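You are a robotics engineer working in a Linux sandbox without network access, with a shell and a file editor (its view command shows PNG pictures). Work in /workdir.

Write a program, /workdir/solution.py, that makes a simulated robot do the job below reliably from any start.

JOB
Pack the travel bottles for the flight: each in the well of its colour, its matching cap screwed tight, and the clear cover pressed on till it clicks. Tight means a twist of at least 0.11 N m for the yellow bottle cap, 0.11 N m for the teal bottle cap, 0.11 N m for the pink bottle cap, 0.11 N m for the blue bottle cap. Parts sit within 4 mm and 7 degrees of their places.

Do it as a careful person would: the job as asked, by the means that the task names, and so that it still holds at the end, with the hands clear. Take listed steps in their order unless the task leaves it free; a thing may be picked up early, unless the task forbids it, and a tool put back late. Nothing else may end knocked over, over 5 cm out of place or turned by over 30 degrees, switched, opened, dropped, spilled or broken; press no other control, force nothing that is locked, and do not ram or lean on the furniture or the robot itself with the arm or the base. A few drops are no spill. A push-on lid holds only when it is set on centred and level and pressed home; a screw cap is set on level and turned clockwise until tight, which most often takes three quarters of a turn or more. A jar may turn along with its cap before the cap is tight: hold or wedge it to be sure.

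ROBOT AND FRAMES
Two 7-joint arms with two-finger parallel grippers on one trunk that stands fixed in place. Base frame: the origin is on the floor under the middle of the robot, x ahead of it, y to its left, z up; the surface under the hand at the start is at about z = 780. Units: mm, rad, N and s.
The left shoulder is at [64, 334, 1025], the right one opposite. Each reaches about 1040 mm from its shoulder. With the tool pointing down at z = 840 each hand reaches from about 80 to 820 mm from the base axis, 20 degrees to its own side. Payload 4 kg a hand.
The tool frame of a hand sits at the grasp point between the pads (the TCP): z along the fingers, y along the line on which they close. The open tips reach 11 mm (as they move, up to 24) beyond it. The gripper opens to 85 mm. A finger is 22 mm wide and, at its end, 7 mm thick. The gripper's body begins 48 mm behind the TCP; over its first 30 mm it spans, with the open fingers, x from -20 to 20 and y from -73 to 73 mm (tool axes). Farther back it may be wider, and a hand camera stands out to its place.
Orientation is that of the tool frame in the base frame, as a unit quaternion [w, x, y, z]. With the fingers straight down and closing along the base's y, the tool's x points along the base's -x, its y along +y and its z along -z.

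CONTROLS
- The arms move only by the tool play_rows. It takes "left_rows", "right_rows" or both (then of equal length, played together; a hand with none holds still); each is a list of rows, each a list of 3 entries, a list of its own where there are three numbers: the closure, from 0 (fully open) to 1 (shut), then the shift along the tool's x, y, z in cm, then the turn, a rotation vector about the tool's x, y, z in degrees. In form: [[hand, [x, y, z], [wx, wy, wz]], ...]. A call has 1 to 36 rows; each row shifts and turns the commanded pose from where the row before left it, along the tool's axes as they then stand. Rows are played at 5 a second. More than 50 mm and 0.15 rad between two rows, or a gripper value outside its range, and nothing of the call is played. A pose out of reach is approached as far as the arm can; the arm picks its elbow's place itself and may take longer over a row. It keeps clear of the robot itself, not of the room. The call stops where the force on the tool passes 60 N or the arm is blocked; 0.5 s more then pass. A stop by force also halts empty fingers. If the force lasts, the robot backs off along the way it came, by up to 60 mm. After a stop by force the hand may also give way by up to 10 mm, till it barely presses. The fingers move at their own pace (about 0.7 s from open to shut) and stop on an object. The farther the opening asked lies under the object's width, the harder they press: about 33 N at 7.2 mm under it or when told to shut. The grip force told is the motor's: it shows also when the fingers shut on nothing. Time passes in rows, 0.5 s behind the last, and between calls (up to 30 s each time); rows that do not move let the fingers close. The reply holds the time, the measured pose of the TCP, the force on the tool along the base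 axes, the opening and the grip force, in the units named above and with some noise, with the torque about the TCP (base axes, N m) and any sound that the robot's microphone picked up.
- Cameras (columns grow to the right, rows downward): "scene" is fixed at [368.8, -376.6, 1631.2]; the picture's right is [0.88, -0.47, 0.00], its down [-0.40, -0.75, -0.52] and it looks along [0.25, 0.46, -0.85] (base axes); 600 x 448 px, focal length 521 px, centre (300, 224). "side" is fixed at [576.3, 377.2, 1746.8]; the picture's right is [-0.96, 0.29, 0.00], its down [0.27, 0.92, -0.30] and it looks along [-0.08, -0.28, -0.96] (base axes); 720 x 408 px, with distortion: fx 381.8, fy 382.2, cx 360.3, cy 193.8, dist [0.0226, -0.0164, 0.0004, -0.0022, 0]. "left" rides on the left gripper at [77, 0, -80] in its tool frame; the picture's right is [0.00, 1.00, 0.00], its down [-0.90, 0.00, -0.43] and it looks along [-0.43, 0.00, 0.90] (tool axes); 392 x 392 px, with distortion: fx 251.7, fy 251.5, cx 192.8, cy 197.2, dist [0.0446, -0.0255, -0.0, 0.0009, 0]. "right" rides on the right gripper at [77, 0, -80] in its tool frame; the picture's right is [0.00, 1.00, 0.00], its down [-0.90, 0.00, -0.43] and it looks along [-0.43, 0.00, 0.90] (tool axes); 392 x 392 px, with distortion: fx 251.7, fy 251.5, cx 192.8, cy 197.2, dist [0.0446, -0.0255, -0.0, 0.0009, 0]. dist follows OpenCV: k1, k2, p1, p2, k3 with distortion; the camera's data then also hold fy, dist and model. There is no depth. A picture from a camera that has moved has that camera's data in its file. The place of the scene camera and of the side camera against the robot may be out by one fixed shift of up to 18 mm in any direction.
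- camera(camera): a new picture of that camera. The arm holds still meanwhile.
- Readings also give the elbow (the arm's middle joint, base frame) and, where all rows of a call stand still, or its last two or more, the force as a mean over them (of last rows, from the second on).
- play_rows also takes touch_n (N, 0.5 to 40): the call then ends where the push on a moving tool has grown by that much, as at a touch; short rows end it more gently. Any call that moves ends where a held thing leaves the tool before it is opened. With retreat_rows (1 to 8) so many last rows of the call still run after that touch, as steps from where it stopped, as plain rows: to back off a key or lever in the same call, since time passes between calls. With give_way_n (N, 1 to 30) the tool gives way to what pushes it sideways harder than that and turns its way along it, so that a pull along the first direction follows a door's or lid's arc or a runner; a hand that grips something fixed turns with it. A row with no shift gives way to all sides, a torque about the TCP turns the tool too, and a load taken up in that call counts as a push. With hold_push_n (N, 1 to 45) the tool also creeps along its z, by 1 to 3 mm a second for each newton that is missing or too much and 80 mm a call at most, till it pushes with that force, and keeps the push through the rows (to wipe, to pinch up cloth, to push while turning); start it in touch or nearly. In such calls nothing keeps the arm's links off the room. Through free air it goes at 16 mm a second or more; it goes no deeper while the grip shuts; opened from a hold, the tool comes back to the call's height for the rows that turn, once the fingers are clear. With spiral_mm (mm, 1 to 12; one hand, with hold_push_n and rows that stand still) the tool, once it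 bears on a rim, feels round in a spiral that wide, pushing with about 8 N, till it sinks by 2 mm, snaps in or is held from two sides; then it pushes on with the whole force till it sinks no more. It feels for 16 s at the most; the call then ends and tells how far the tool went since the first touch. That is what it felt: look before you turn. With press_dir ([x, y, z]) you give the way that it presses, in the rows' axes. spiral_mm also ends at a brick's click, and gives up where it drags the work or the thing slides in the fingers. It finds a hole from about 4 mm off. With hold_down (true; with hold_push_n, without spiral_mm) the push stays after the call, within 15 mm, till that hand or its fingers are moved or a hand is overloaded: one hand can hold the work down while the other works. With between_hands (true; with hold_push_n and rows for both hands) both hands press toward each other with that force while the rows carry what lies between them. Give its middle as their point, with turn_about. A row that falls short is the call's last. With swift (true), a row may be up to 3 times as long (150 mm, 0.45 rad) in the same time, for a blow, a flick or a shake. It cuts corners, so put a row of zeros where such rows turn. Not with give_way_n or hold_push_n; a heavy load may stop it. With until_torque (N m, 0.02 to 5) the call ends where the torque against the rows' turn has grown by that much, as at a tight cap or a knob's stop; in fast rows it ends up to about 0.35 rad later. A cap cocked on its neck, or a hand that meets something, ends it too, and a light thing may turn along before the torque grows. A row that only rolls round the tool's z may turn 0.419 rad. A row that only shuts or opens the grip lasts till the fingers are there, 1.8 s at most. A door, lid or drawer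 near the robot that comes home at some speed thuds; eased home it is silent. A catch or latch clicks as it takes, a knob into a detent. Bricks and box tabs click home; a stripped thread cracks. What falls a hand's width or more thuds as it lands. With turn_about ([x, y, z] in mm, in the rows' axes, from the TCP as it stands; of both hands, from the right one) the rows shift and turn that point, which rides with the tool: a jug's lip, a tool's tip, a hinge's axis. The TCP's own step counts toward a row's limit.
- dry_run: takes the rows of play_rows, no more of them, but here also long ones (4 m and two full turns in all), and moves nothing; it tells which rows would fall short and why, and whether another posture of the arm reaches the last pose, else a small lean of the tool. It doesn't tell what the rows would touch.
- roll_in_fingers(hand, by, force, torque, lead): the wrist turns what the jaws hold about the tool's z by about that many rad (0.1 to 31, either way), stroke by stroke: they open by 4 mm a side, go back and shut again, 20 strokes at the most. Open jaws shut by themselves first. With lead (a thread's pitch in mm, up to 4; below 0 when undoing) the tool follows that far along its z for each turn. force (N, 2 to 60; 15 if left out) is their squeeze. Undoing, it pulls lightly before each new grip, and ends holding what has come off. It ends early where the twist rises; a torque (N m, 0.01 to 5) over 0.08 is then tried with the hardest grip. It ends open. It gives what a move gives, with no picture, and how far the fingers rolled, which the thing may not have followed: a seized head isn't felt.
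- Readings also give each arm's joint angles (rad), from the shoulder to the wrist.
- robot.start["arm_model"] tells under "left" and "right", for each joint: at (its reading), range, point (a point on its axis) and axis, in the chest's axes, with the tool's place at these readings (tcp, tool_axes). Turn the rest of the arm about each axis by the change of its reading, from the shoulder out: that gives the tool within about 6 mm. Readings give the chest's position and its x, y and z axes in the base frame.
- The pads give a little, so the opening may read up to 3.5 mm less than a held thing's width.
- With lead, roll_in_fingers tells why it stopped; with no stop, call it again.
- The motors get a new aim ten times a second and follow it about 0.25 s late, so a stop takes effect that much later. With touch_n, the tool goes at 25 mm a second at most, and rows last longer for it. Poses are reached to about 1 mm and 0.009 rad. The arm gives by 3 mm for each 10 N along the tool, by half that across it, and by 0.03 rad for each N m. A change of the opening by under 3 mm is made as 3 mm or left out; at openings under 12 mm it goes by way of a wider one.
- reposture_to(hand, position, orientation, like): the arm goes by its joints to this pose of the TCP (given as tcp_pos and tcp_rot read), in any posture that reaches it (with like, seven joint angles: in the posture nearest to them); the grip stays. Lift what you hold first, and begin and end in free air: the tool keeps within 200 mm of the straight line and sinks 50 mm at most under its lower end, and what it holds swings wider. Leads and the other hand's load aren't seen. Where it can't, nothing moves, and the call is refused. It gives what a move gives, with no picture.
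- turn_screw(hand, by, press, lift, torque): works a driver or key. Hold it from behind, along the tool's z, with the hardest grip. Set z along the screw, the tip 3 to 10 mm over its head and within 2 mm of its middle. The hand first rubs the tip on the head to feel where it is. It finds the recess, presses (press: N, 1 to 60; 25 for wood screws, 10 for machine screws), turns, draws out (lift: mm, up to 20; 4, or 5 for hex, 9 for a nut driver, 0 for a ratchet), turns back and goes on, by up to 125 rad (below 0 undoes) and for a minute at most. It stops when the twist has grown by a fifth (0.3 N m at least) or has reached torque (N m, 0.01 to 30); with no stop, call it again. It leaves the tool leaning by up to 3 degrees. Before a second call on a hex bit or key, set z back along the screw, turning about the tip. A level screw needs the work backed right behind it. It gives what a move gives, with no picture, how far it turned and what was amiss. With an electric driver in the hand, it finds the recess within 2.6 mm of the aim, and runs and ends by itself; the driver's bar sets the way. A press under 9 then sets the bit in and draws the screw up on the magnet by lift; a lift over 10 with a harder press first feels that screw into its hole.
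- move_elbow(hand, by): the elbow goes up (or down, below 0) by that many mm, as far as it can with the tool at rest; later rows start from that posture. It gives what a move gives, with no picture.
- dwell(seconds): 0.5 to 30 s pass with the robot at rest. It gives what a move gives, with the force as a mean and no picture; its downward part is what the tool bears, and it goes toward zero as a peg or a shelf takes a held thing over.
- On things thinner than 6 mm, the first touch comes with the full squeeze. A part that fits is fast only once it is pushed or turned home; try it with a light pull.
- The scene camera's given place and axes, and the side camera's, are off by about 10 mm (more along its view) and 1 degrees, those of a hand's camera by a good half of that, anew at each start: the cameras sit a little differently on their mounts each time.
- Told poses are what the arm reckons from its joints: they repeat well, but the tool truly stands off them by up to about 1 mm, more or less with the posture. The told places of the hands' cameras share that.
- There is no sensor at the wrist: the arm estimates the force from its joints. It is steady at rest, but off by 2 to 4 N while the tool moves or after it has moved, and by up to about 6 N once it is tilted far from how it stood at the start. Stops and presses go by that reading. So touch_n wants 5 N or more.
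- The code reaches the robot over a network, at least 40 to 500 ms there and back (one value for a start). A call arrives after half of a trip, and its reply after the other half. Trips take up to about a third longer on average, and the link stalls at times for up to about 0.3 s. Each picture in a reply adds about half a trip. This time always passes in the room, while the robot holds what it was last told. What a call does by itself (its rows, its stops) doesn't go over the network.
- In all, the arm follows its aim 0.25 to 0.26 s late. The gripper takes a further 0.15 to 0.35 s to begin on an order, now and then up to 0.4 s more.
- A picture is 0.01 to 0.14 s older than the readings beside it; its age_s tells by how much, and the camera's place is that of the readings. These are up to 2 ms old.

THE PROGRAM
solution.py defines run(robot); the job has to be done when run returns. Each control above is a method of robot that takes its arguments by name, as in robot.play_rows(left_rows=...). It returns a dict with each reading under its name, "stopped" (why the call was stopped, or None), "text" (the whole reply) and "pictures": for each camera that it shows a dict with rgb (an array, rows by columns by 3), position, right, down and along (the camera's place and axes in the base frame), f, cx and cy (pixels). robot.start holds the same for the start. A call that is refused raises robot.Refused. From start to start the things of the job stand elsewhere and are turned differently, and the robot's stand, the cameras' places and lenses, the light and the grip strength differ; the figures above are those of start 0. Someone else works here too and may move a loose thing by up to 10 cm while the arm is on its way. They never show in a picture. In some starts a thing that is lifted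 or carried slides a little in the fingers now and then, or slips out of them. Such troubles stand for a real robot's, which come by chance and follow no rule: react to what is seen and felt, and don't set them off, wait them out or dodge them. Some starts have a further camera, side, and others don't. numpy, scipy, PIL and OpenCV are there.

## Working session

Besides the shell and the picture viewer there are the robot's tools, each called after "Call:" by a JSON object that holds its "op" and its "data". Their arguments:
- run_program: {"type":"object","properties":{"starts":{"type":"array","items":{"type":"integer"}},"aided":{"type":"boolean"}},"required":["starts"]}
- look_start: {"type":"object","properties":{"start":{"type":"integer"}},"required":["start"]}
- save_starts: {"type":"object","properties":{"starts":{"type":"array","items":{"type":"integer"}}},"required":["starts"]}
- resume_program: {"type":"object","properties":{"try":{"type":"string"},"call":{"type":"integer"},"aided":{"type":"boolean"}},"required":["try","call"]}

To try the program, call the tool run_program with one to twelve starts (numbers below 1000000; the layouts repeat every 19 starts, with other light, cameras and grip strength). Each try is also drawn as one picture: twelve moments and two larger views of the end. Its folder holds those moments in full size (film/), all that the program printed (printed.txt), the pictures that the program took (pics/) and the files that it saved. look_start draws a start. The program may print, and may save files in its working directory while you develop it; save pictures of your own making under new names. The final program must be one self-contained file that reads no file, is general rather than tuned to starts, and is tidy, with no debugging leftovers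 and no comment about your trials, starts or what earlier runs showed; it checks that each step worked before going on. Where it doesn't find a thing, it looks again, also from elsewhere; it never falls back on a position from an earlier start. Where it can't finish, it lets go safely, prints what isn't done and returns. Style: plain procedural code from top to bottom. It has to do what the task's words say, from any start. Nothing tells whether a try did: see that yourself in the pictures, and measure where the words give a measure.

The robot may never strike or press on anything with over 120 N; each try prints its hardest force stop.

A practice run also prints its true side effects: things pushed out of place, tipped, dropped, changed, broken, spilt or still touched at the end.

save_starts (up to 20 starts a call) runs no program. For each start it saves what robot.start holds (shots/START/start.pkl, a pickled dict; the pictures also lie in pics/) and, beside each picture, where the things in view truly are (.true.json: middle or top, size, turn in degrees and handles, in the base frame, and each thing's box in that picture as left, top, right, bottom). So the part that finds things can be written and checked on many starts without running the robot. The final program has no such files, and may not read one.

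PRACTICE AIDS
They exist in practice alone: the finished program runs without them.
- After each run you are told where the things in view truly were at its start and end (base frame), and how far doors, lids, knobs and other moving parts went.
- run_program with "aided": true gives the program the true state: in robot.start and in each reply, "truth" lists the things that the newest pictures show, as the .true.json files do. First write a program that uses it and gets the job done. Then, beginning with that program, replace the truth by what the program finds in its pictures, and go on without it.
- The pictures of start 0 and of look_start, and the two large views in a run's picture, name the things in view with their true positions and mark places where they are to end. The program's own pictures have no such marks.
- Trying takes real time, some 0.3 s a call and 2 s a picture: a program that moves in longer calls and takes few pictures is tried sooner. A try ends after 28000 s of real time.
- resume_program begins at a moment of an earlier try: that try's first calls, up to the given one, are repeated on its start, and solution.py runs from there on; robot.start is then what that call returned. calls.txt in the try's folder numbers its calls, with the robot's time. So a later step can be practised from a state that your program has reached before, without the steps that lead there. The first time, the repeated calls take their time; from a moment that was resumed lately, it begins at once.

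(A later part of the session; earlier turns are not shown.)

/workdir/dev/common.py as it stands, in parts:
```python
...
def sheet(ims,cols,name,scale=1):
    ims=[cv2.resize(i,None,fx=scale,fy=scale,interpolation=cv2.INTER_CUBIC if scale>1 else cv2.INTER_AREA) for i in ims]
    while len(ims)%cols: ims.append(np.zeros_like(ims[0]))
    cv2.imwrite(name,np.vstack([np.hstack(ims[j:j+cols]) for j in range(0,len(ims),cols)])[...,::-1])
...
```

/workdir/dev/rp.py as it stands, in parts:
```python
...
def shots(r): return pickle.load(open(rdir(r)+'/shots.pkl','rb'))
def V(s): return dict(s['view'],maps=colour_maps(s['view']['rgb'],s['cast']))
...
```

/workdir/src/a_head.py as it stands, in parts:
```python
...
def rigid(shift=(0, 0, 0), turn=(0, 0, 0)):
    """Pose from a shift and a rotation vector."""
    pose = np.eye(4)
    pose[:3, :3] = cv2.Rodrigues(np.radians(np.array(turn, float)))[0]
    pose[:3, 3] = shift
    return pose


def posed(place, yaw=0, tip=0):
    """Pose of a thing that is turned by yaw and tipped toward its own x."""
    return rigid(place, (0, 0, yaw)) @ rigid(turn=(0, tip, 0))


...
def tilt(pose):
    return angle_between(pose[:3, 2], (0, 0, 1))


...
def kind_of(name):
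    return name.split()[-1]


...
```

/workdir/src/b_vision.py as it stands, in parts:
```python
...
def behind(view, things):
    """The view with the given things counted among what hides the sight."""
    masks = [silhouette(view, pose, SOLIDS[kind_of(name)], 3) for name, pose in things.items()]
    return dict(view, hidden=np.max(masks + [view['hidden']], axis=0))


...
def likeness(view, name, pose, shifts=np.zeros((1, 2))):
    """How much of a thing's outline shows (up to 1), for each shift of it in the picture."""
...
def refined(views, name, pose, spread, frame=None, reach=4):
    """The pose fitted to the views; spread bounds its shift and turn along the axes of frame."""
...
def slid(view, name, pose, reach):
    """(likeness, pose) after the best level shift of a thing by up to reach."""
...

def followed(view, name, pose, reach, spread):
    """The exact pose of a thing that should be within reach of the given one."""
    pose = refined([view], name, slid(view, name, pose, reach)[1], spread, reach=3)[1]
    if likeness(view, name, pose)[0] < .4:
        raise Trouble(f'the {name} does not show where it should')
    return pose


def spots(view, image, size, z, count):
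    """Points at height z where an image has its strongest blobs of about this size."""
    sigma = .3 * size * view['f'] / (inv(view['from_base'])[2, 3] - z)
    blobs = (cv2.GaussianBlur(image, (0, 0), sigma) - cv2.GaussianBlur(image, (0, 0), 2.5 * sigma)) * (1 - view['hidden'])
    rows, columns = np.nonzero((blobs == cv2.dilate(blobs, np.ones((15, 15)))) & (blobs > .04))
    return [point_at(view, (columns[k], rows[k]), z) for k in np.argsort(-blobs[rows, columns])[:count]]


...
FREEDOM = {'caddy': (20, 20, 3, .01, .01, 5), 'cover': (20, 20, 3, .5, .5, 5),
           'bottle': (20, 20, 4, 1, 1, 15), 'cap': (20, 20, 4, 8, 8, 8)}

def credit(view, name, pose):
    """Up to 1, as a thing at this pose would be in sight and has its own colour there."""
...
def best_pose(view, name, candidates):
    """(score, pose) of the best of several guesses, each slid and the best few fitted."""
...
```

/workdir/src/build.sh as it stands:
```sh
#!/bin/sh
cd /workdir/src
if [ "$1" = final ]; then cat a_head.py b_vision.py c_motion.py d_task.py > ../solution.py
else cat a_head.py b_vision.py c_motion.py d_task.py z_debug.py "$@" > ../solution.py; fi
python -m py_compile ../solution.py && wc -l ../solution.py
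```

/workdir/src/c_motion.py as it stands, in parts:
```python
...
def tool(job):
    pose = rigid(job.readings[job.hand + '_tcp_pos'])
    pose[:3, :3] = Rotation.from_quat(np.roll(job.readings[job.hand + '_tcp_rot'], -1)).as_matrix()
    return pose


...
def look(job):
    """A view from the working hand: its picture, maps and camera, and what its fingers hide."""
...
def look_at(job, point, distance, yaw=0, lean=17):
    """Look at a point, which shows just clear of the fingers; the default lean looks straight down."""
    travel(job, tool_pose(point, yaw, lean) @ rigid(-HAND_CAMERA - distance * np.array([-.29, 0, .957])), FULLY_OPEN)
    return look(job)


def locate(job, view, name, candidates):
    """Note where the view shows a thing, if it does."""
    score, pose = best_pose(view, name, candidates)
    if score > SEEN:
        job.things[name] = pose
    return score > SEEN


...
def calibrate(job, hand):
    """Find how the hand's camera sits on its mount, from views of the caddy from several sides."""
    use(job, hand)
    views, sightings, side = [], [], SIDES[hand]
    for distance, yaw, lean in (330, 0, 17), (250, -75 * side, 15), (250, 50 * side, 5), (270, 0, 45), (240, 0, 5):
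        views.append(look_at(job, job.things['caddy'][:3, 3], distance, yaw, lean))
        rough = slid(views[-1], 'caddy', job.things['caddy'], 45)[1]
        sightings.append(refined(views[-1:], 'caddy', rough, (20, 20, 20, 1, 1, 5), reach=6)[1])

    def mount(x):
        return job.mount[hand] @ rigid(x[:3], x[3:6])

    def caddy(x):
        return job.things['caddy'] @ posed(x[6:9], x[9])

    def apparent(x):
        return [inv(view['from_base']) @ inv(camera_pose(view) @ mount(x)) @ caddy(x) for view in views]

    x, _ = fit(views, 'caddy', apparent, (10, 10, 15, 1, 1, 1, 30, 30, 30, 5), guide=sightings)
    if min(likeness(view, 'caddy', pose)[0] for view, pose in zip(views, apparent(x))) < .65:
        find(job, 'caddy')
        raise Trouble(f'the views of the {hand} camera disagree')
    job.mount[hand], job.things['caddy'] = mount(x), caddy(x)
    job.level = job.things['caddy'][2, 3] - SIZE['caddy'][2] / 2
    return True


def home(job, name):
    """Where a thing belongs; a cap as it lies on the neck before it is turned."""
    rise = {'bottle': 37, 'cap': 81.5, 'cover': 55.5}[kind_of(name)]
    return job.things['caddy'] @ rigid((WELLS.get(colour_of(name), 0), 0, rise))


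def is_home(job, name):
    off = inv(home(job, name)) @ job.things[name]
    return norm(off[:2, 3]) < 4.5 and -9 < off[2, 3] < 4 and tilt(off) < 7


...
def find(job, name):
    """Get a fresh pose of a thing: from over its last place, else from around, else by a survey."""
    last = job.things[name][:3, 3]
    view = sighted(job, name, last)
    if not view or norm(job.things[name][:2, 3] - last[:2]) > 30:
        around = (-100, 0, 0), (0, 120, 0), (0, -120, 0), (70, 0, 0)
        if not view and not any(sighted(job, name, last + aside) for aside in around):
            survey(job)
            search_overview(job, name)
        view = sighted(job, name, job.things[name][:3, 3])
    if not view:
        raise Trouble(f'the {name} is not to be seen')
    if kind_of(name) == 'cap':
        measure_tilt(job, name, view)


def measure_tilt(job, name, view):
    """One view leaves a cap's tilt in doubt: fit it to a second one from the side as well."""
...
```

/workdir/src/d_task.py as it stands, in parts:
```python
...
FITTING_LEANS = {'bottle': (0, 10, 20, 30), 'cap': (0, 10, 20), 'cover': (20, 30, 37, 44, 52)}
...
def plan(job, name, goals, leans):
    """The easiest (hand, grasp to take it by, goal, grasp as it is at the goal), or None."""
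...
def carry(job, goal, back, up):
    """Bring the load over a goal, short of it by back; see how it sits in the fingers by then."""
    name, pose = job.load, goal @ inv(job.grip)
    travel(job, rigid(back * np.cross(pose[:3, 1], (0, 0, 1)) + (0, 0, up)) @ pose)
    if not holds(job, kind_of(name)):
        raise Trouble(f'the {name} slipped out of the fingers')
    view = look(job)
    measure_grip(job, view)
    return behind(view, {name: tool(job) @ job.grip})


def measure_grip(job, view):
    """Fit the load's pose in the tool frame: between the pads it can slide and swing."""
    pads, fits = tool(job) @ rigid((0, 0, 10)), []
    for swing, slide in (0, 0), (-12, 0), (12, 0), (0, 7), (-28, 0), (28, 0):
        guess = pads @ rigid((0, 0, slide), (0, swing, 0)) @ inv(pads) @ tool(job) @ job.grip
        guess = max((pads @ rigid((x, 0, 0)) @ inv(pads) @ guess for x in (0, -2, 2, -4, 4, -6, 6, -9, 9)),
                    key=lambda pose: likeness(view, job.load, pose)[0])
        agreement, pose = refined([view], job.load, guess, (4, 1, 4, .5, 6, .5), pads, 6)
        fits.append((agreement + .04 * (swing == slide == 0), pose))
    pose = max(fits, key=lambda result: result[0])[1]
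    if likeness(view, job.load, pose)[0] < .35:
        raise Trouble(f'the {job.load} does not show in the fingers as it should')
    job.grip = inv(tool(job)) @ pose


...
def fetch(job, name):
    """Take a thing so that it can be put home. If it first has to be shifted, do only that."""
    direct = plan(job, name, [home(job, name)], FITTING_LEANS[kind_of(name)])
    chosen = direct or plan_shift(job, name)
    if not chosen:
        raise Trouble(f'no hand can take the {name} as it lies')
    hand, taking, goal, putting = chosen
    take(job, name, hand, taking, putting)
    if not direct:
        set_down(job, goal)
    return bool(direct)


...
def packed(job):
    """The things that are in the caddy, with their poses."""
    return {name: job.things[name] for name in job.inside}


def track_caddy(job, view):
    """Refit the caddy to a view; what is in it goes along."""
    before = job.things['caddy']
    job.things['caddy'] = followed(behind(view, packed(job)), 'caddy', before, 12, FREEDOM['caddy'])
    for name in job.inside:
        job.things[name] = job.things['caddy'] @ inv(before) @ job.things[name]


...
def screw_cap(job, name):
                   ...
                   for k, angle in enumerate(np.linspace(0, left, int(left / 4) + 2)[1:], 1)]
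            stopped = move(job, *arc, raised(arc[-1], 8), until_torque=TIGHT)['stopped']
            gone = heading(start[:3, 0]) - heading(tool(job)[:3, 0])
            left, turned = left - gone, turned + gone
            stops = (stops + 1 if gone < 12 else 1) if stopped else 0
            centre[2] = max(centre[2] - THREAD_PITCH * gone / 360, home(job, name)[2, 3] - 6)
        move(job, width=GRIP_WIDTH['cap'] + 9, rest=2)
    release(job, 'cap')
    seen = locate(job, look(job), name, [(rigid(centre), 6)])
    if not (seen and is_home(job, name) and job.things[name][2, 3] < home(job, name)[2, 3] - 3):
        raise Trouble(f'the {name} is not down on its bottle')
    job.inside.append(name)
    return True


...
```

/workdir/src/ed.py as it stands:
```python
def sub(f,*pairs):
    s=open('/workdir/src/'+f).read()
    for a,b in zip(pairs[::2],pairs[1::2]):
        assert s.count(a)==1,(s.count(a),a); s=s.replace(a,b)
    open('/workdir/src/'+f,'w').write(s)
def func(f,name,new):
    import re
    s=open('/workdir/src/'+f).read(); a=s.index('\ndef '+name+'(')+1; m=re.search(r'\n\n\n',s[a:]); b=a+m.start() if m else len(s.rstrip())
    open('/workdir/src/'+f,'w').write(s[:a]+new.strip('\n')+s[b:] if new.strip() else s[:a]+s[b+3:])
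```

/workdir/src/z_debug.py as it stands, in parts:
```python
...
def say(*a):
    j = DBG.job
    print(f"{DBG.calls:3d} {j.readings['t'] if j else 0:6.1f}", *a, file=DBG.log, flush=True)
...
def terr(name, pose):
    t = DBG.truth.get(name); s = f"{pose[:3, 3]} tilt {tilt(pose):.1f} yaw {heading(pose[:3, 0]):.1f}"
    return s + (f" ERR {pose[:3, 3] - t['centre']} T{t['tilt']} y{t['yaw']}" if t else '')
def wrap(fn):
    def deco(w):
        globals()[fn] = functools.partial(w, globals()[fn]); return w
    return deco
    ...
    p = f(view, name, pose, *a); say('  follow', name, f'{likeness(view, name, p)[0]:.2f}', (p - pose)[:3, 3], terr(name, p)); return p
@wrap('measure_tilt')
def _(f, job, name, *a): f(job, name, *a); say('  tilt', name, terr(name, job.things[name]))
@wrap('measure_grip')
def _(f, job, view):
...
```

```bash
cd /workdir/src; cat > /tmp/e.py <<'E'
import sys; sys.path.insert(0,'/workdir/src')
from ed import *
func('c_motion.py','measure_tilt','')
s=open('c_motion.py').read().rstrip()+'\n\n\n'; open('c_motion.py','w').write(s)
sub('c_motion.py','''    if kind_of(name) == 'cap':
        measure_tilt(job, name, view)
''','',
'''    for distance, yaw, lean in (330, 0, 17), (250, -75 * side, 15), (250, 50 * side, 5), (270, 0, 45), (240, 0, 5):
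        views.append(look_at(job, job.things['caddy'][:3, 3], distance, yaw, lean))''',
'''    for short, *sight in ((-40, 310, 0, 17), (0, 240, -75 * side, 15), (0, 250, 50 * side, 5), (0, 270, 0, 38),
                          (130, 290, 0, 17), (0, 220, 0, 5)):
        views.append(look_at(job, job.things['caddy'][:3, 3] - (short, 0, 0), *sight))''')
sub('z_debug.py','''@wrap('measure_tilt')
def _(f, job, name, *a): f(job, name, *a); say('  tilt', name, terr(name, job.things[name]))
''','')
sub('b_vision.py',"'cap': (20, 20, 4, 8, 8, 8)}","'cap': (20, 20, 4, .3, .3, 15)}",
'''def followed(view, name, pose, reach, spread):
    """The exact pose of a thing that should be within reach of the given one."""
    pose = refined([view], name, slid(view, name, pose, reach)[1], spread, reach=3)[1]
    if likeness(view, name, pose)[0] < .4:''','''def followed(view, name, pose, reach, spread, among={}):
    """The exact pose of a thing that should be within reach of the given one."""
    pose = refined([behind(view, among)], name, slid(view, name, pose, reach)[1], spread, reach=3)[1]
    if likeness(view, name, pose)[0] < .3:''')
sub('d_task.py',"followed(behind(view, packed(job)), 'caddy', before, 12, FREEDOM['caddy'])","followed(view, 'caddy', before, 12, FREEDOM['caddy'], packed(job))",
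'''        view = look(job)
        track_caddy(job, behind(view, {name: job.things[name]}))
        if not (locate(job, view, name, [(home(job, name), 6)]) and is_home(job, name)):''',
'''        job.things[name] = followed(look(job), name, home(job, name), 6, FREEDOM['bottle'])
        if not is_home(job, name):''',
'''    view = look(job)
    track_caddy(job, behind(view, {name: job.things[name]}))
    if not (locate(job, view, name, [(job.things[name], 6)]) and is_home(job, name)):''',
'''    job.things[name] = followed(look(job), name, home(job, name), 6, FREEDOM['cap'])
    if not is_home(job, name):''',
'''    seen = locate(job, look(job), name, [(rigid(centre), 6)])
    if not (seen and is_home''','''    job.things[name] = followed(look(job), name, rigid(centre), 3, (1, 1, 6, .3, .3, .3))
    if not (is_home''',
'''    direct = plan(job, name, [home(job, name)], FITTING_LEANS[kind_of(name)])
''','''    askew = kind_of(name) == 'cap' and 10 < tilt(job.things[name]) < 45
    if askew:
        job.things[name] = rigid(job.things[name][:3, 3])
    direct = not askew and plan(job, name, [home(job, name)], FITTING_LEANS[kind_of(name)])
''',
'''    for swing, slide in (0, 0), (-12, 0), (12, 0), (0, 7), (-28, 0), (28, 0):
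        guess = pads @ rigid((0, 0, slide), (0, swing, 0)) @ inv(pads) @ tool(job) @ job.grip
        guess = max((pads @ rigid((x, 0, 0)) @ inv(pads) @ guess for x in (0, -2, 2, -4, 4, -6, 6, -9, 9)),
                    key=lambda pose: likeness(view, job.load, pose)[0])
        agreement, pose = refined([view], job.load, guess, (4, 1, 4, .5, 6, .5), pads, 6)
        fits.append((agreement + .04 * (swing == slide == 0), pose))
''','''    swings = [0] if kind_of(job.load) == 'cap' else [0, -10, 10, -22, 22]
    for swing, slide in product(swings, (0, 7)):
        guess = pads @ rigid((0, 0, slide), (0, swing, 0)) @ inv(pads) @ tool(job) @ job.grip
        agreement, pose = refined([view], job.load, guess, (.5, 1, 4, .2, len(swings) / 2, .2), pads, 6)
        fits.append((agreement + .04 * (swing == slide == 0), pose))
''')
E
python /tmp/e.py; ./build.sh
```

```text
1045 ../solution.py
```

Call:
{"op": "run_program", "data": {"starts": [8,0], "aided": true}}

```text
start 8: the program ran to its end; ended at 577 s after 212 calls; force stops 0; side effects: none; picture: runs/016_start8/film.png
truly, at the start (base frame, mm): bottle caddy middle [645.0, -110.0, 805.0], turned -90.0 degrees; yellow travel bottle middle [705.0, -410.0, 834.0], turned -90.0 degrees; teal travel bottle middle [595.0, -320.0, 834.0], turned -90.0 degrees; pink travel bottle middle [595.0, -410.0, 834.0], turned -90.0 degrees; blue travel bottle middle [705.0, -320.0, 834.0], turned -90.0 degrees; yellow bottle cap middle [575.0, 80.0, 799.0], turned -90.0 degrees; teal bottle cap middle [575.0, 220.0, 799.0], turned -90.0 degrees; pink bottle cap middle [495.0, -134.0, 794.0], turned 8.0 degrees; blue bottle cap middle [525.0, 304.0, 799.0], turned 22.0 degrees; clear caddy cover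 middle [745.0, 170.0, 852.0], turned -90.0 degrees; grey felt board middle [675.0, -110.0, 784.0], turned -90.0 degrees
truly, at the end (base frame, mm): bottle caddy middle [645.0, -111.0, 805.0], turned -90.0 degrees; yellow travel bottle middle [644.0, -27.0, 842.0], turned -92.0 degrees; teal travel bottle middle [644.0, -84.0, 842.0], turned 0.0 degrees; pink travel bottle middle [644.0, -139.0, 842.0], turned 0.0 degrees; blue travel bottle middle [645.0, -195.0, 842.0], turned 0.0 degrees; yellow bottle cap middle [644.0, -27.0, 880.0], turned -134.0 degrees; teal bottle cap middle [561.0, 31.0, 799.0], turned -28.0 degrees; pink bottle cap middle [495.0, -134.0, 794.0], turned 8.0 degrees; blue bottle cap middle [525.0, 304.0, 799.0], turned 22.0 degrees; clear caddy cover middle [745.0, 170.0, 852.0], turned -90.0 degrees; grey felt board middle [675.0, -110.0, 784.0], turned -90.0 degrees; leaflet middle [960.0, -110.0, 913.0], turned -90.0 degrees
truly, parts that move: iron heat dial turns from 0 (shut) to 270 (open) degrees: 0 at the start, 0 to 0 on the way, 0 at the end
, subject)
  File "solution.py", line 934, in persist
    if step(job, subject):
       ~~~~^^^^^^^^^^^^^^
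  File "solution.py", line 1024, in logged
    if len(DBG.troubles) >= MAX_TROUBLES: raise KeyboardInterrupt
                                          ^^^^^^^^^^^^^^^^^^^^^^^
KeyboardInterrupt

inside 5 calls 212 pics 53 cpu 26 ['160:the mouth does not show where it should', '176:the mouth does not show where it should', '192:the mouth does not show where it should', '207:the mouth does not show where it should']

start 0: the program ran to its end; ended at 748 s after 309 calls; force stops 0; side effects: none; picture: runs/016_start0/film.png
truly, at the start (base frame, mm): bottle caddy middle [575.0, 43.0, 805.0], turned -89.0 degrees; yellow travel bottle middle [642.0, -256.0, 834.0], turned -89.0 degrees; teal travel bottle middle [530.0, -168.0, 834.0], turned -89.0 degrees; pink travel bottle middle [532.0, -258.0, 834.0], turned -89.0 degrees; blue travel bottle middle [640.0, -166.0, 834.0], turned -89.0 degrees; yellow bottle cap middle [461.0, 442.0, 799.0], turned -10.0 degrees; teal bottle cap middle [498.0, 371.0, 799.0], turned -89.0 degrees; pink bottle cap middle [559.0, 303.0, 799.0], turned -89.0 degrees; blue bottle cap middle [514.0, 446.0, 799.0], turned -132.0 degrees; clear caddy cover middle [669.0, 325.0, 852.0], turned -89.0 degrees; grey felt board middle [605.0, 44.0, 784.0], turned -89.0 degrees
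truly, at the end (base frame, mm): bottle caddy middle [582.0, 39.0, 805.0], turned -89.0 degrees; yellow travel bottle middle [581.0, 124.0, 842.0], turned -91.0 degrees; teal travel bottle middle [582.0, 67.0, 842.0], turned -1.0 degrees; pink travel bottle middle [583.0, 11.0, 842.0], turned -1.0 degrees; blue travel bottle middle [584.0, -45.0, 842.0], turned -2.0 degrees; yellow bottle cap middle [581.0, 124.0, 880.0], turned -26.0 degrees; teal bottle cap middle [582.0, 67.0, 880.0], turned -103.0 degrees; pink bottle cap middle [583.0, 11.0, 880.0], turned -85.0 degrees; blue bottle cap middle [584.0, -45.0, 880.0], turned -154.0 degrees; clear caddy cover middle [669.0, 325.0, 852.0], turned -89.0 degrees; grey felt board middle [606.0, 43.0, 784.0], turned -89.0 degrees; leaflet middle [910.0, 40.0, 913.0], turned -90.0 degrees
truly, parts that move: iron heat dial turns from 0 (shut) to 270 (open) degrees: 0 at the start, 0 to 0 on the way, 0 at the end
~~~~^^^^^^^^^^^^^^
  File "solution.py", line 1025, in logged
    return step(job, subject)
  File "solution.py", line 913, in press_cover
    find(job, name)
    ~~~~^^^^^^^^^^^
  File "solution.py", line 618, in find
    last = job.things[name][:3, 3]
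           ~~~~~~~~~~^^^^^^
KeyError: 'cover'

inside 8 calls 309 pics 59 cpu 30 []
```

```bash
cd /workdir; grep -E "mount|cover" runs/016_start0/log.txt | cut -c1-150| head; grep -E "mount" runs/016_start8/log.txt | cut -c1-150;  awk '/STEP yellow cap/{p=1} /STEP teal cap/{p=0} p' runs/016_start0/log.txt | sed 's/ q \[[^]]*\]//' | cut -c1-150
```

```text
 31   66.7   mount left [-0.2  1.6 -0.2] [-0.  -0.3  0. ] [576.1  43.2 804.6] tilt 0.0 yaw -88.7 ERR [ 1.1  0.2 -0.4] T0 y-89.0
 44   92.0   mount right [-0.4 -0.7 -5.2] [-0.6  0.1 -0.1] [577.8  42.9 802.9] tilt 0.0 yaw -88.8 ERR [ 2.8 -0.1 -2.1] T0 y-89.0
309  748.1 STEP cover
    persist(job, press_cover, 'cover')
  File "solution.py", line 913, in press_cover
KeyError: 'cover'
 31   80.5   mount left [-2.3 -0.8  6.8] [ 0.1 -0.2  0.1] [ 645.2 -110.   805.1] tilt 0.0 yaw -90.1 ERR [0.2 0.  0.1] T0 y-90.0
 44  114.0   mount right [ -5.5  -0.  -15. ] [-0.2  0.4 -0.1] [ 644.3 -109.3  804. ] tilt 0.0 yaw -90.0 ERR [-0.7  0.7 -1. ] T0 y-90.0
100  204.8 STEP yellow cap
101  209.6    . r 20  [ 398.4 -479.7 1097.9   -0.1  -15.2    0.3] w 84.9 F [ 0.6  0.8 -0.1] Mz -0.15 
102  211.6    . l 7  [407.7 445.4 963.2   0.1 -16.9  -0. ] w 85.2 F [ 0.5 -1.   1.3] Mz 0.31 
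103  211.6    picture 36
103  211.6   see yellow cap 0.88 [461.6 442.6 800. ] tilt 0.0 yaw 1.0 ERR [0.6 0.6 1. ] T0 y-10.0
103  211.6   plan yellow cap 1 0.1s ('left', array([461.6, 442.6, 818. ,  16. ,   0. ,   0. ]), array([576. , 127.3, 903.3,   1.3,   0. ,  -0. ]))
104  214.7    . l 8  [461.7 442.1 882.8  16.    0.1  -0.1] w 51.3 F [0.8 0.  1.6] Mz 0.05 
105  214.7    picture 37
105  214.7   follow yellow cap 0.96 [-0.8 -0.  -1.6] [460.8 442.6 798.4] tilt 0.0 yaw 0.9 ERR [-0.2  0.6 -0.6] T0 y-10.0
106  218.1    . l 3 {'touch_n': 10} [460.9 442.5 816.2  16.    0.1  -0.1] w 51.3 F [-0.5 -0.2 -0.2] Mz 0.06 
107  219.7    . l 2  [460.8 442.4 816.2  16.   -0.2   0.3] w 28.5 F [-0.7 -1.1 -0.2] Mz 0.0 
108  220.8    . l 3  [461.2 441.8 842.5  16.   -0.3   0.2] w 28.5 F [ 1.5 -0.7  1.5] Mz -0.26 
109  224.0    . l 13  [549.6 127.1 934.5   1.3   0.1  -0.5] w 28.5 F [ 0.3 -0.5  0.7] Mz 0.02 
110  224.0    picture 38
110  224.0   grip yellow cap shift [-0.1  0.  -0.5] turn [-0.  -0.1  0. ] 0.90 [549.4 126.9 917. ] tilt 0.5 yaw -88.7 ERR [-0.6 -0.1  0. ] T1 y-25.0
110  224.0   follow caddy 0.43 [-2.5 -0.2  0.4] [575.3  43.1 804.2] tilt 0.0 yaw -88.7 ERR [ 0.3  0.1 -0.8] T0 y-89.0
110  224.0   follow mouth 0.61 [-0.5 -0.1  0. ] [572.8 127.  841.2] tilt 0.0 yaw -88.7
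110  224.0   neck [-0.5 -0.1  0. ] 0.61 [572.8 127.  841.2] tilt 0.0 yaw -88.7 ERR [-1.2 -0.  -0.8] T0 y-89.0
111  225.3    . l 2  [573.3 127.  934.4   1.3  -0.    0.5] w 28.5 F [ 0.5 -1.4  1.3] Mz -0.05 
112  227.5    . l 1 {'touch_n': 6} [572.8 127.1 904.3   1.3  -0.2  -0.2] w 28.5 F [ 0.8 -1.5  1.3] Mz 0.01 stopped in row 1 (left h
112  227.5   lowered yellow cap 1.1
113  228.9    . l 2  [572.8 127.1 904.3   1.3  -0.2  -0.2] w 37.5 F [ 0.7 -1.3  0.9] Mz 0.02 
114  230.2    . l 4  [572.2 127.1 958.7   1.3  -0.2  -0.2] w 37.5 F [ 0.5 -1.2  1.6] Mz -0.07 
115  232.0    . l 4  [573.4 127.3 949.7   0.3   0.3   0.1] w 43.5 F [-0.3 -1.1  1.1] Mz 0.11 
116  232.0    picture 39
116  232.0   follow yellow cap 0.69 [ 1.  -0.6  2.7] [574.3 126.5 888.4] tilt 0.0 yaw -91.0 ERR [1.3 0.5 2.4] T0 y-25.0
117  234.0    . l 6  [574.1 126.  931.5  38.1  -0.3  -0.2] w 43.5 F [ 0.6 -0.7  0.7] Mz 0.05 
118  234.8    . l 1  [574.8 126.5 906.6  38.5  -0.2   0.2] w 43.5 F [-0.6 -0.8  0.3] Mz 0.08 
119  236.2    . l 2  [574.7 126.5 906.5  38.5  -0.2   0.2] w 28.8 F [-0.8 -0.7  0.6] Mz 0.08 
120  243.6    . l 32 {'until_torque': 0.3} [573.6 126.9 905.3 -81.5  -0.4  -0.1] w 28.8 F [ 0.3 -0.6  0.6] Mz -0.08 
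121  244.9    . l 2  [574.5 126.5 906.8 -81.5  -0.4   0.1] w 38.1 F [ 1.2 -0.8  0.9] Mz -0.1 
122  248.7    . l 16  [574.6 126.2 905.2  38.1  -0.   -0.3] w 38.1 F [ 0.3 -0.3  0.5] Mz -0.08 
123  250.1    . l 2  [574.5 126.4 905.1  38.1   0.   -0.1] w 28.8 F [-0.3 -0.2  0.3] Mz -0.08 
124  257.9    . l 32 {'until_torque': 0.3} [575.4 127.  904.4 -42.9  -0.2  -0.2] w 28.8 F [-0.3 -0.4  0.9] Mz 0.08 stopped in row 22 (left 
125  260.7    . l 11 {'until_torque': 0.3} [575.6 126.3 904.  -81.8  -0.1  -0.4] w 28.8 F [-0.1  0.9  1.7] Mz -0.02 
126  262.1    . l 2  [575.7 125.8 904.  -81.9  -0.1  -0.5] w 37.5 F [-0.7 -0.5  1.2] Mz -0.05 
127  266.1    . l 17  [574.8 126.  904.7  38.4   0.   -0.1] w 37.5 F [-0.2 -0.8  1.1] Mz -0.04 
128  267.5    . l 2  [574.8 126.1 904.7  38.3   0.   -0.1] w 28.8 F [ 0.  -0.8  1.1] Mz -0.04 
129  276.0    . l 32 {'until_torque': 0.3} [574.5 126.2 904.7 -81.8   0.1  -0.1] w 28.8 F [ 0.8 -0.5 -0.4] Mz -0.08 
130  278.2    . l 2  [574.5 126.  904.7 -81.8   0.1  -0.1] w 37.5 F [-1.1 -0.6  0.9] Mz -0.11 
131  282.1    . l 17  [574.2 126.6 901.9  38.4  -0.3   0. ] w 37.5 F [-0.1 -0.7  1.2] Mz 0.05 
132  283.5    . l 2  [574.3 126.7 901.9  38.3  -0.3   0. ] w 28.8 F [ 0.  -1.   1.2] Mz 0.04 
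133  290.6    . l 32 {'until_torque': 0.3} [574.7 126.9 902.1 -81.5  -0.2  -0. ] w 28.8 F [ 0.6 -0.2  0.2] Mz -0.11 
134  292.0    . l 2  [574.7 127.  902.1 -81.5  -0.5  -0.3] w 38.1 F [-1.5  0.2  0.4] Mz -0.09 
135  296.0    . l 16  [574.3 126.8 902.   38.3  -0.2  -0.1] w 38.1 F [-1.3 -0.4  0.6] Mz 0.11 
136  297.5    . l 2  [574.3 127.1 902.1  38.3  -0.2  -0.1] w 28.8 F [-0.8 -1.   0.9] Mz 0.12 
137  304.5    . l 32 {'until_torque': 0.3} [574.7 127.1 901.6 -81.6   0.1  -0.1] w 28.8 F [ 0.2 -0.1  0.7] Mz -0.12 
138  305.9    . l 2  [574.5 127.1 902.6 -81.6   0.1  -0.1] w 37.5 F [ 0.5 -0.2  0.5] Mz -0.06 
139  309.7    . l 16  [574.8 127.1 901.3  38.5   0.4   0.2] w 37.5 F [1.1 0.2 0.5] Mz -0.1 
140  311.1    . l 2  [574.4 126.9 900.5  38.2   0.4   0.1] w 28.8 F [ 0.1  0.6 -0.2] Mz -0.15 
141  321.4    . l 32 {'until_torque': 0.3} [576.  126.4 900.1 -66.6   0.3   0.4] w 28.8 F [-1.  -0.3  0.5] Mz -0.03 stopped in row 29 (left 
142  323.2    . l 5 {'until_torque': 0.3} [576.5 126.7 899.7 -79.6   0.    0. ] w 28.8 F [0.2 0.3 0. ] Mz 0.16 stopped in row 4 (left h
143  324.6    . l 2  [576.5 126.7 899.7 -79.6   0.    0. ] w 37.5 F [ 0.4  0.1 -0.3] Mz 0.16 
144  328.3    . l 16  [574.5 125.9 899.2  38.5   0.   -0.1] w 37.5 F [-0.2 -0.4  0.2] Mz -0.03 
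145  329.7    . l 2  [575.1 127.1 899.5  38.5   0.   -0.1] w 28.8 F [-0.2 -0.5  0.8] Mz -0.02 
146  331.4    . l 32 {'until_torque': 0.3} [576.  126.3 898.7  28.7  -0.1  -0.1] w 28.8 F [-0.1 -0.8  0.4] Mz -0.1 stopped in row 4 (left h
147  332.4    . l 29 {'until_torque': 0.3} [576.2 126.6 898.6  26.6  -0.2  -0.2] w 28.8 F [ 0.1 -0.2  0.5] Mz -0.05 stopped in row 2 (left h
148  333.8    . l 2  [576.2 126.6 898.6  26.6  -0.2  -0.2] w 37.5 F [ 0.1 -0.5  0.3] Mz -0.05 
149  334.8    . l 2  [576.2 126.6 898.6  26.6  -0.2  -0.2] w 37.5 F [ 0.1 -0.4  0.2] Mz -0.05 
150  336.2    . l 4  [576.2 126.6 953.7  26.6  -0.2  -0.2] w 37.5 F [-0.7 -0.9 -0.2] Mz -0.19 
151  336.2    picture 40
151  336.2   follow yellow cap 0.88 [ 2.5  0.2 -0. ] [576.9 126.7 882.3] tilt 0.0 yaw -0.0 ERR [0.9 0.7 2.3] T0 y-26.0
```

```bash
cd /workdir; cat > dev/tr.py <<'E'
from rp import *
S=shots(sys.argv[1]); last={}
for k,s in enumerate(S):
    for n in sys.argv[2:]:
        t=s['truth'].get(n)
        if t and (t['centre'],t['yaw'],t['tilt'])!=last.get(n): last[n]=(t['centre'],t['yaw'],t['tilt']); print(k,s['call'],s['by'][-1],n,*last[n])
E
cd dev; python tr.py 16_0 caddy; cd ..; awk '$1>152' runs/016_start0/log.txt | grep -E "stopped|follow|lowered|plan|STEP" | sed 's/ q \[[^]]*\]//; s/tilt.*ERR/ERR/; s/{.until.*}//' | cut -c1-130; cd dev; python rp.py 16_0 4 7 38 39 40 43 44 45
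```

```text
0 4 look_at caddy [575.0, 43.0, 805.0] -89.0 0
40 151 screw_cap caddy [577.0, 42.0, 805.0] -89.0 0
45 199 screw_cap caddy [578.0, 40.0, 805.0] -90.0 0
53 260 screw_cap caddy [580.0, 38.0, 805.0] -90.0 0
58 309 screw_cap caddy [582.0, 39.0, 805.0] -89.0 0
153  339.0   plan teal cap 1 0.1s ('left', array([498.1, 371.3, 816. ,  12.8,  -0. ,   0. ]), array([574.7,  71.1, 903.7,   1.3,  
155  341.8   follow teal cap 1.00 [-0.7  0.  -0.2] [497.4 371.3 797.8] ERR [-0.6  0.3 -1.2] T0 y-89.0
160  351.2   follow caddy 0.51 [ 2.7 -0.6 -0.3] [578.   42.4 804. ] ERR [ 1.   0.4 -1. ] T0 y-89.0
160  351.2   follow mouth 0.58 [-0.9 -1.4  0. ] [576.8  69.  841. ] tilt 0.0 yaw -89.4
162  354.9    . l 2 {'touch_n': 6} [576.9  69.  902.7   0.5  -0.3  -0. ] w 28.5 F [-0.1 -0.1  1.2] Mz 0.21 stopped in row 2 (left 
162  354.9   lowered teal cap 0.3
166  359.4   follow teal cap 0.99 [-1.  -1.8  0.3] [576.7  68.7 885.8] ERR [-0.3  0.7 -0.2] T0 y-101.0
194  459.0    . l 32  [577.5  68.1 896.5  26.2   0.1   0.1] w 28.5 F [ 0.1 -0.7 -0.2] Mz 0.11 stopped in row 3 (left h
195  460.1    . l 30  [577.7  67.9 896.4  24.    0.1   0. ] w 28.5 F [-0.6  0.9  0.6] Mz 0.06 stopped in row 3 (left h
199  463.8   follow teal cap 1.00 [ 0.7 -0.6  0.6] [577.4  68.  880.3] ERR [-0.6  0.   0.3] T0 y-104.0
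199  463.8 STEP pink cap
201  466.4   plan pink cap 24 1.3s ('left', array([558.7, 304.5, 813.3,   0. ,   0. ,  -0. ]), array([400. , 120. , 814.9, -29.4, 
203  470.8   follow pink cap 1.00 [ 0.3 -1.8  2.9] [559.  302.7 798.2] ERR [-0.  -0.3 -0.8] T0 y-89.0
210  482.8    . l 2 {'touch_n': 6} [399.9 120.1 807.2 -29.7  -0.1   0.4] w 28.8 F [-0.5 -0.4  1.6] Mz 0.14 stopped in row 2 (left 
210  482.8   lowered pink cap -7.3
212  485.8 STEP pink cap
214  488.5   plan pink cap 1 0.1s ('left', array([400.3, 119.5, 808. , -33.8,  -0.1,   0.4]), array([578.3,  14.4, 903.5,   0.6,  
216  492.4   follow pink cap 0.94 [-0.8  0.4 -0.9] [399.6 120.1 789.2] ERR [-0.4  0.1 -0.8] T0 y-118.0
221  501.1   follow caddy 0.52 [ 0.7 -1.8  0.9] [578.7  40.7 804.9] ERR [ 0.7  0.7 -0.1] T0 y-90.0
221  501.1   follow mouth 0.59 [ 0.2 -0.7 -0. ] [579.   12.  841.9] tilt 0.0 yaw -89.6
223  504.7    . l 2 {'touch_n': 6} [578.8  11.7 903.3   0.1   0.2  -0.1] w 28.8 F [ 0.  -0.4  1.1] Mz 0.06 stopped in row 2 (left 
223  504.7   lowered pink cap -0.5
227  509.1   follow pink cap 0.98 [ 2.1 -1.4  2.8] [581.   11.3 889.2] ERR [2.  0.3 3.2] T0 y-84.0
255  605.4    . l 32  [581.6  11.2 900.8  23.3   0.2  -0.2] w 28.8 F [-0.2 -0.8  0.5] Mz -0.11 stopped in row 3 (left h
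256  606.5    . l 30  [582.   11.  900.6  19.9   0.   -0.2] w 28.8 F [ 0.4 -1.3  0.5] Mz 0.04 stopped in row 3 (left h
260  610.2   follow pink cap 0.85 [ 0.5 -0.4 -1. ] [581.5  10.9 882.2] ERR [0.5 0.9 2.2] T0 y-85.0
260  610.2 STEP blue cap
262  613.8   plan blue cap 1 0.0s ('left', array([514.6, 446.2, 815.8,  20.5,  -0. ,  -0. ]), array([579.2, -43.3, 904.4,   0.4,  
264  616.9   follow blue cap 0.94 [-1.6 -0.7 -1.4] [513.  445.4 796.4] ERR [-1.  -0.6 -2.6] T0 y-132.0
269  627.1   follow caddy 0.43 [ 2.4 -1.8 -1. ] [581.   38.9 803.9] ERR [ 1.   0.9 -1.1] T0 y-90.0
269  627.1   follow mouth 0.66 [-0.2 -0.   0. ] [581.9 -45.1 840.9] tilt 0.0 yaw -89.3
271  630.6    . l 2 {'touch_n': 6} [581.7 -44.6 901.6   0.8   0.   -0.1] w 28.5 F [-0.2  0.  -0.2] Mz 0.04 stopped in row 2 (left 
271  630.6   lowered blue cap -0.1
276  643.0   follow blue cap 1.00 [ 2.4  0.4 -0.8] [584.5 -44.7 884.6] ERR [ 2.5  0.3 -1.4] T0 y-152.0
304  743.3    . r 32  [584.6 -45.3 897.9  84.5  -0.1   0.1] w 28.8 F [ 1.1  1.2 -0.1] Mz 0.04 stopped in row 3 (right 
305  744.4    . r 31  [584.6 -45.6 897.7  80.6  -0.1   0.1] w 28.8 F [ 1.3  0.8 -0.8] Mz -0.06 stopped in row 3 (right 
309  748.1   follow blue cap 0.99 [ 0.9 -0.  -0.5] [585.3 -44.7 878.9] ERR [ 1.3  0.3 -1.1] T0 y-154.0
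309  748.1 STEP cover
```

View /workdir/dev/o.png

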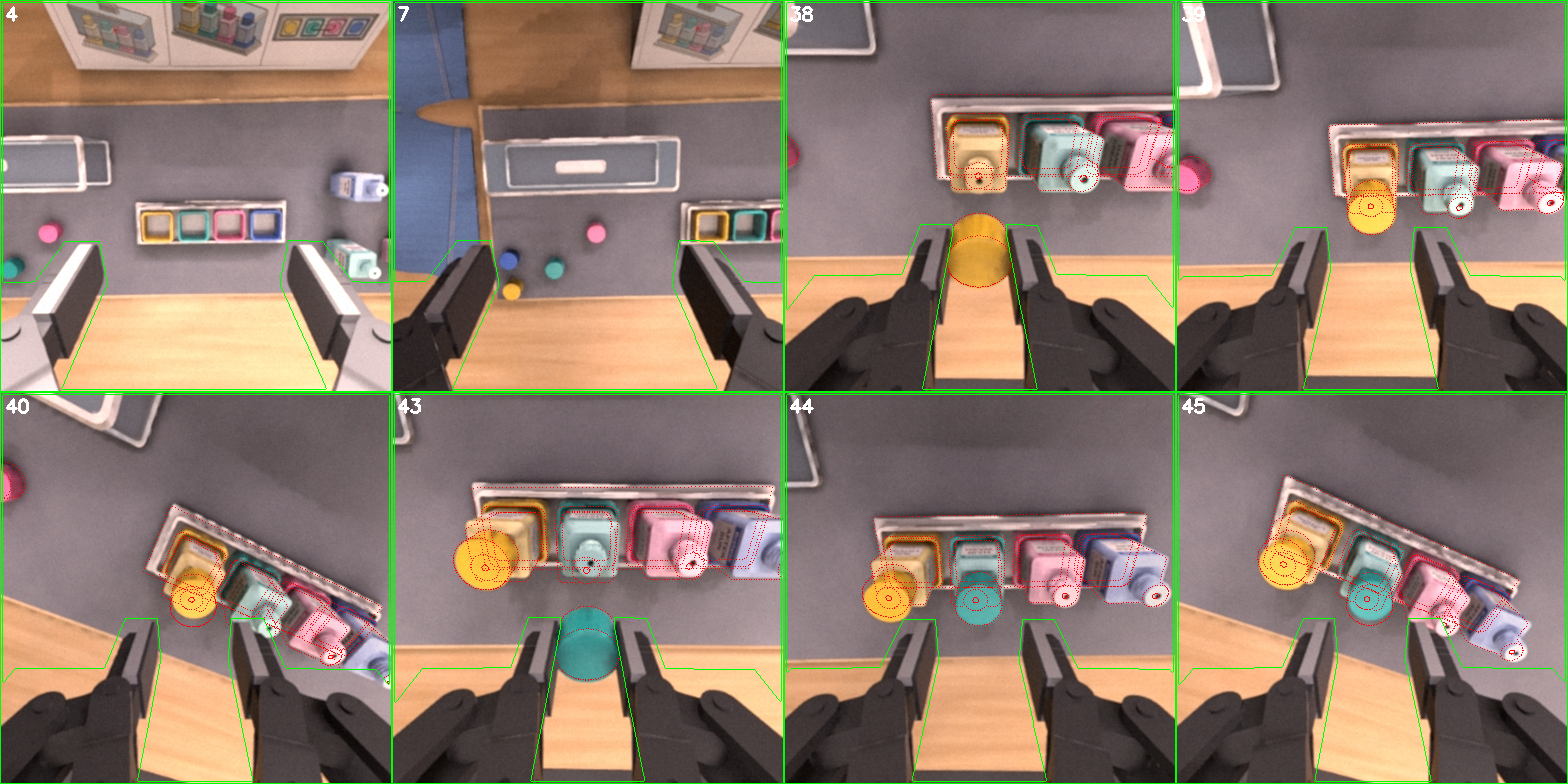

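```bash
cd /workdir/dev; cat > t2.py <<'E'
from rp import *
S=shots('16_0'); s=S[7]; v=V(s)
print(np.array(spots(v,v['maps']['light'],30,789+118,10)), s['truth']['cover']['centre'])
sc,p=slid(v,'cover',posed(s['truth']['cover']['centre'],-89),20); print(sc,credit(v,'cover',p)); print(best_pose(v,'cover',[(p,3)])[0])
s=S[46]; v=V(s); print(s['by'])
for way in (0,0),(0,25),(90,25),(180,25),(270,25):
    sc,p=best_pose(v,'pink cap',[(posed(s['truth']['pink cap']['centre'],*way),8)]); print(way,sc,likeness(v,'pink cap',p),refined([v],'pink cap',p,FREEDOM['cap'])[0])
ims=[]
for r,ks in ('16_8',None),('16_0',None):
    for k,s in enumerate(shots(r)):
        if s['by'][-2:]==['seat_cap','carry']: ims.append(s['view']['rgb'][120:220,140:240])
ims=ims[:3]+ims[-4:]+[S[46]['view']['rgb'][110:210,140:240]]
sheet(ims,4,'o.png',3)
E
python t2.py
```

```text
[[485.6 198.5 907. ]
 [790.8 251.1 907. ]
 [406.4 481.1 907. ]
 [412.7 162.2 907. ]
 [838.3 245.8 907. ]
 [790.4 121.3 907. ]
 [479.5 437.6 907. ]
 [671.7 332.3 907. ]
 [545.6 220.5 907. ]
 [837.8 142.7 907. ]] [669.0, 325.0, 852.0]
0.6211146574938953 1.0
0.6418103416946532
['persist', 'logged', 'close_bottle', 'seat_cap', 'find', 'sighted', 'look_at']
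(0, 0) 0.9439022779906935 [1.] 0.9197663812126124
(0, 25) 0.7432771483865865 [0.9] 0.5483664695675415
(90, 25) 0.7032484866603539 [0.9] 0.5158757329316812
(180, 25) 0.7649036897621877 [1.] 0.5641407385367515
(270, 25) 0.7493771987997795 [1.] 0.5425764831782369
```

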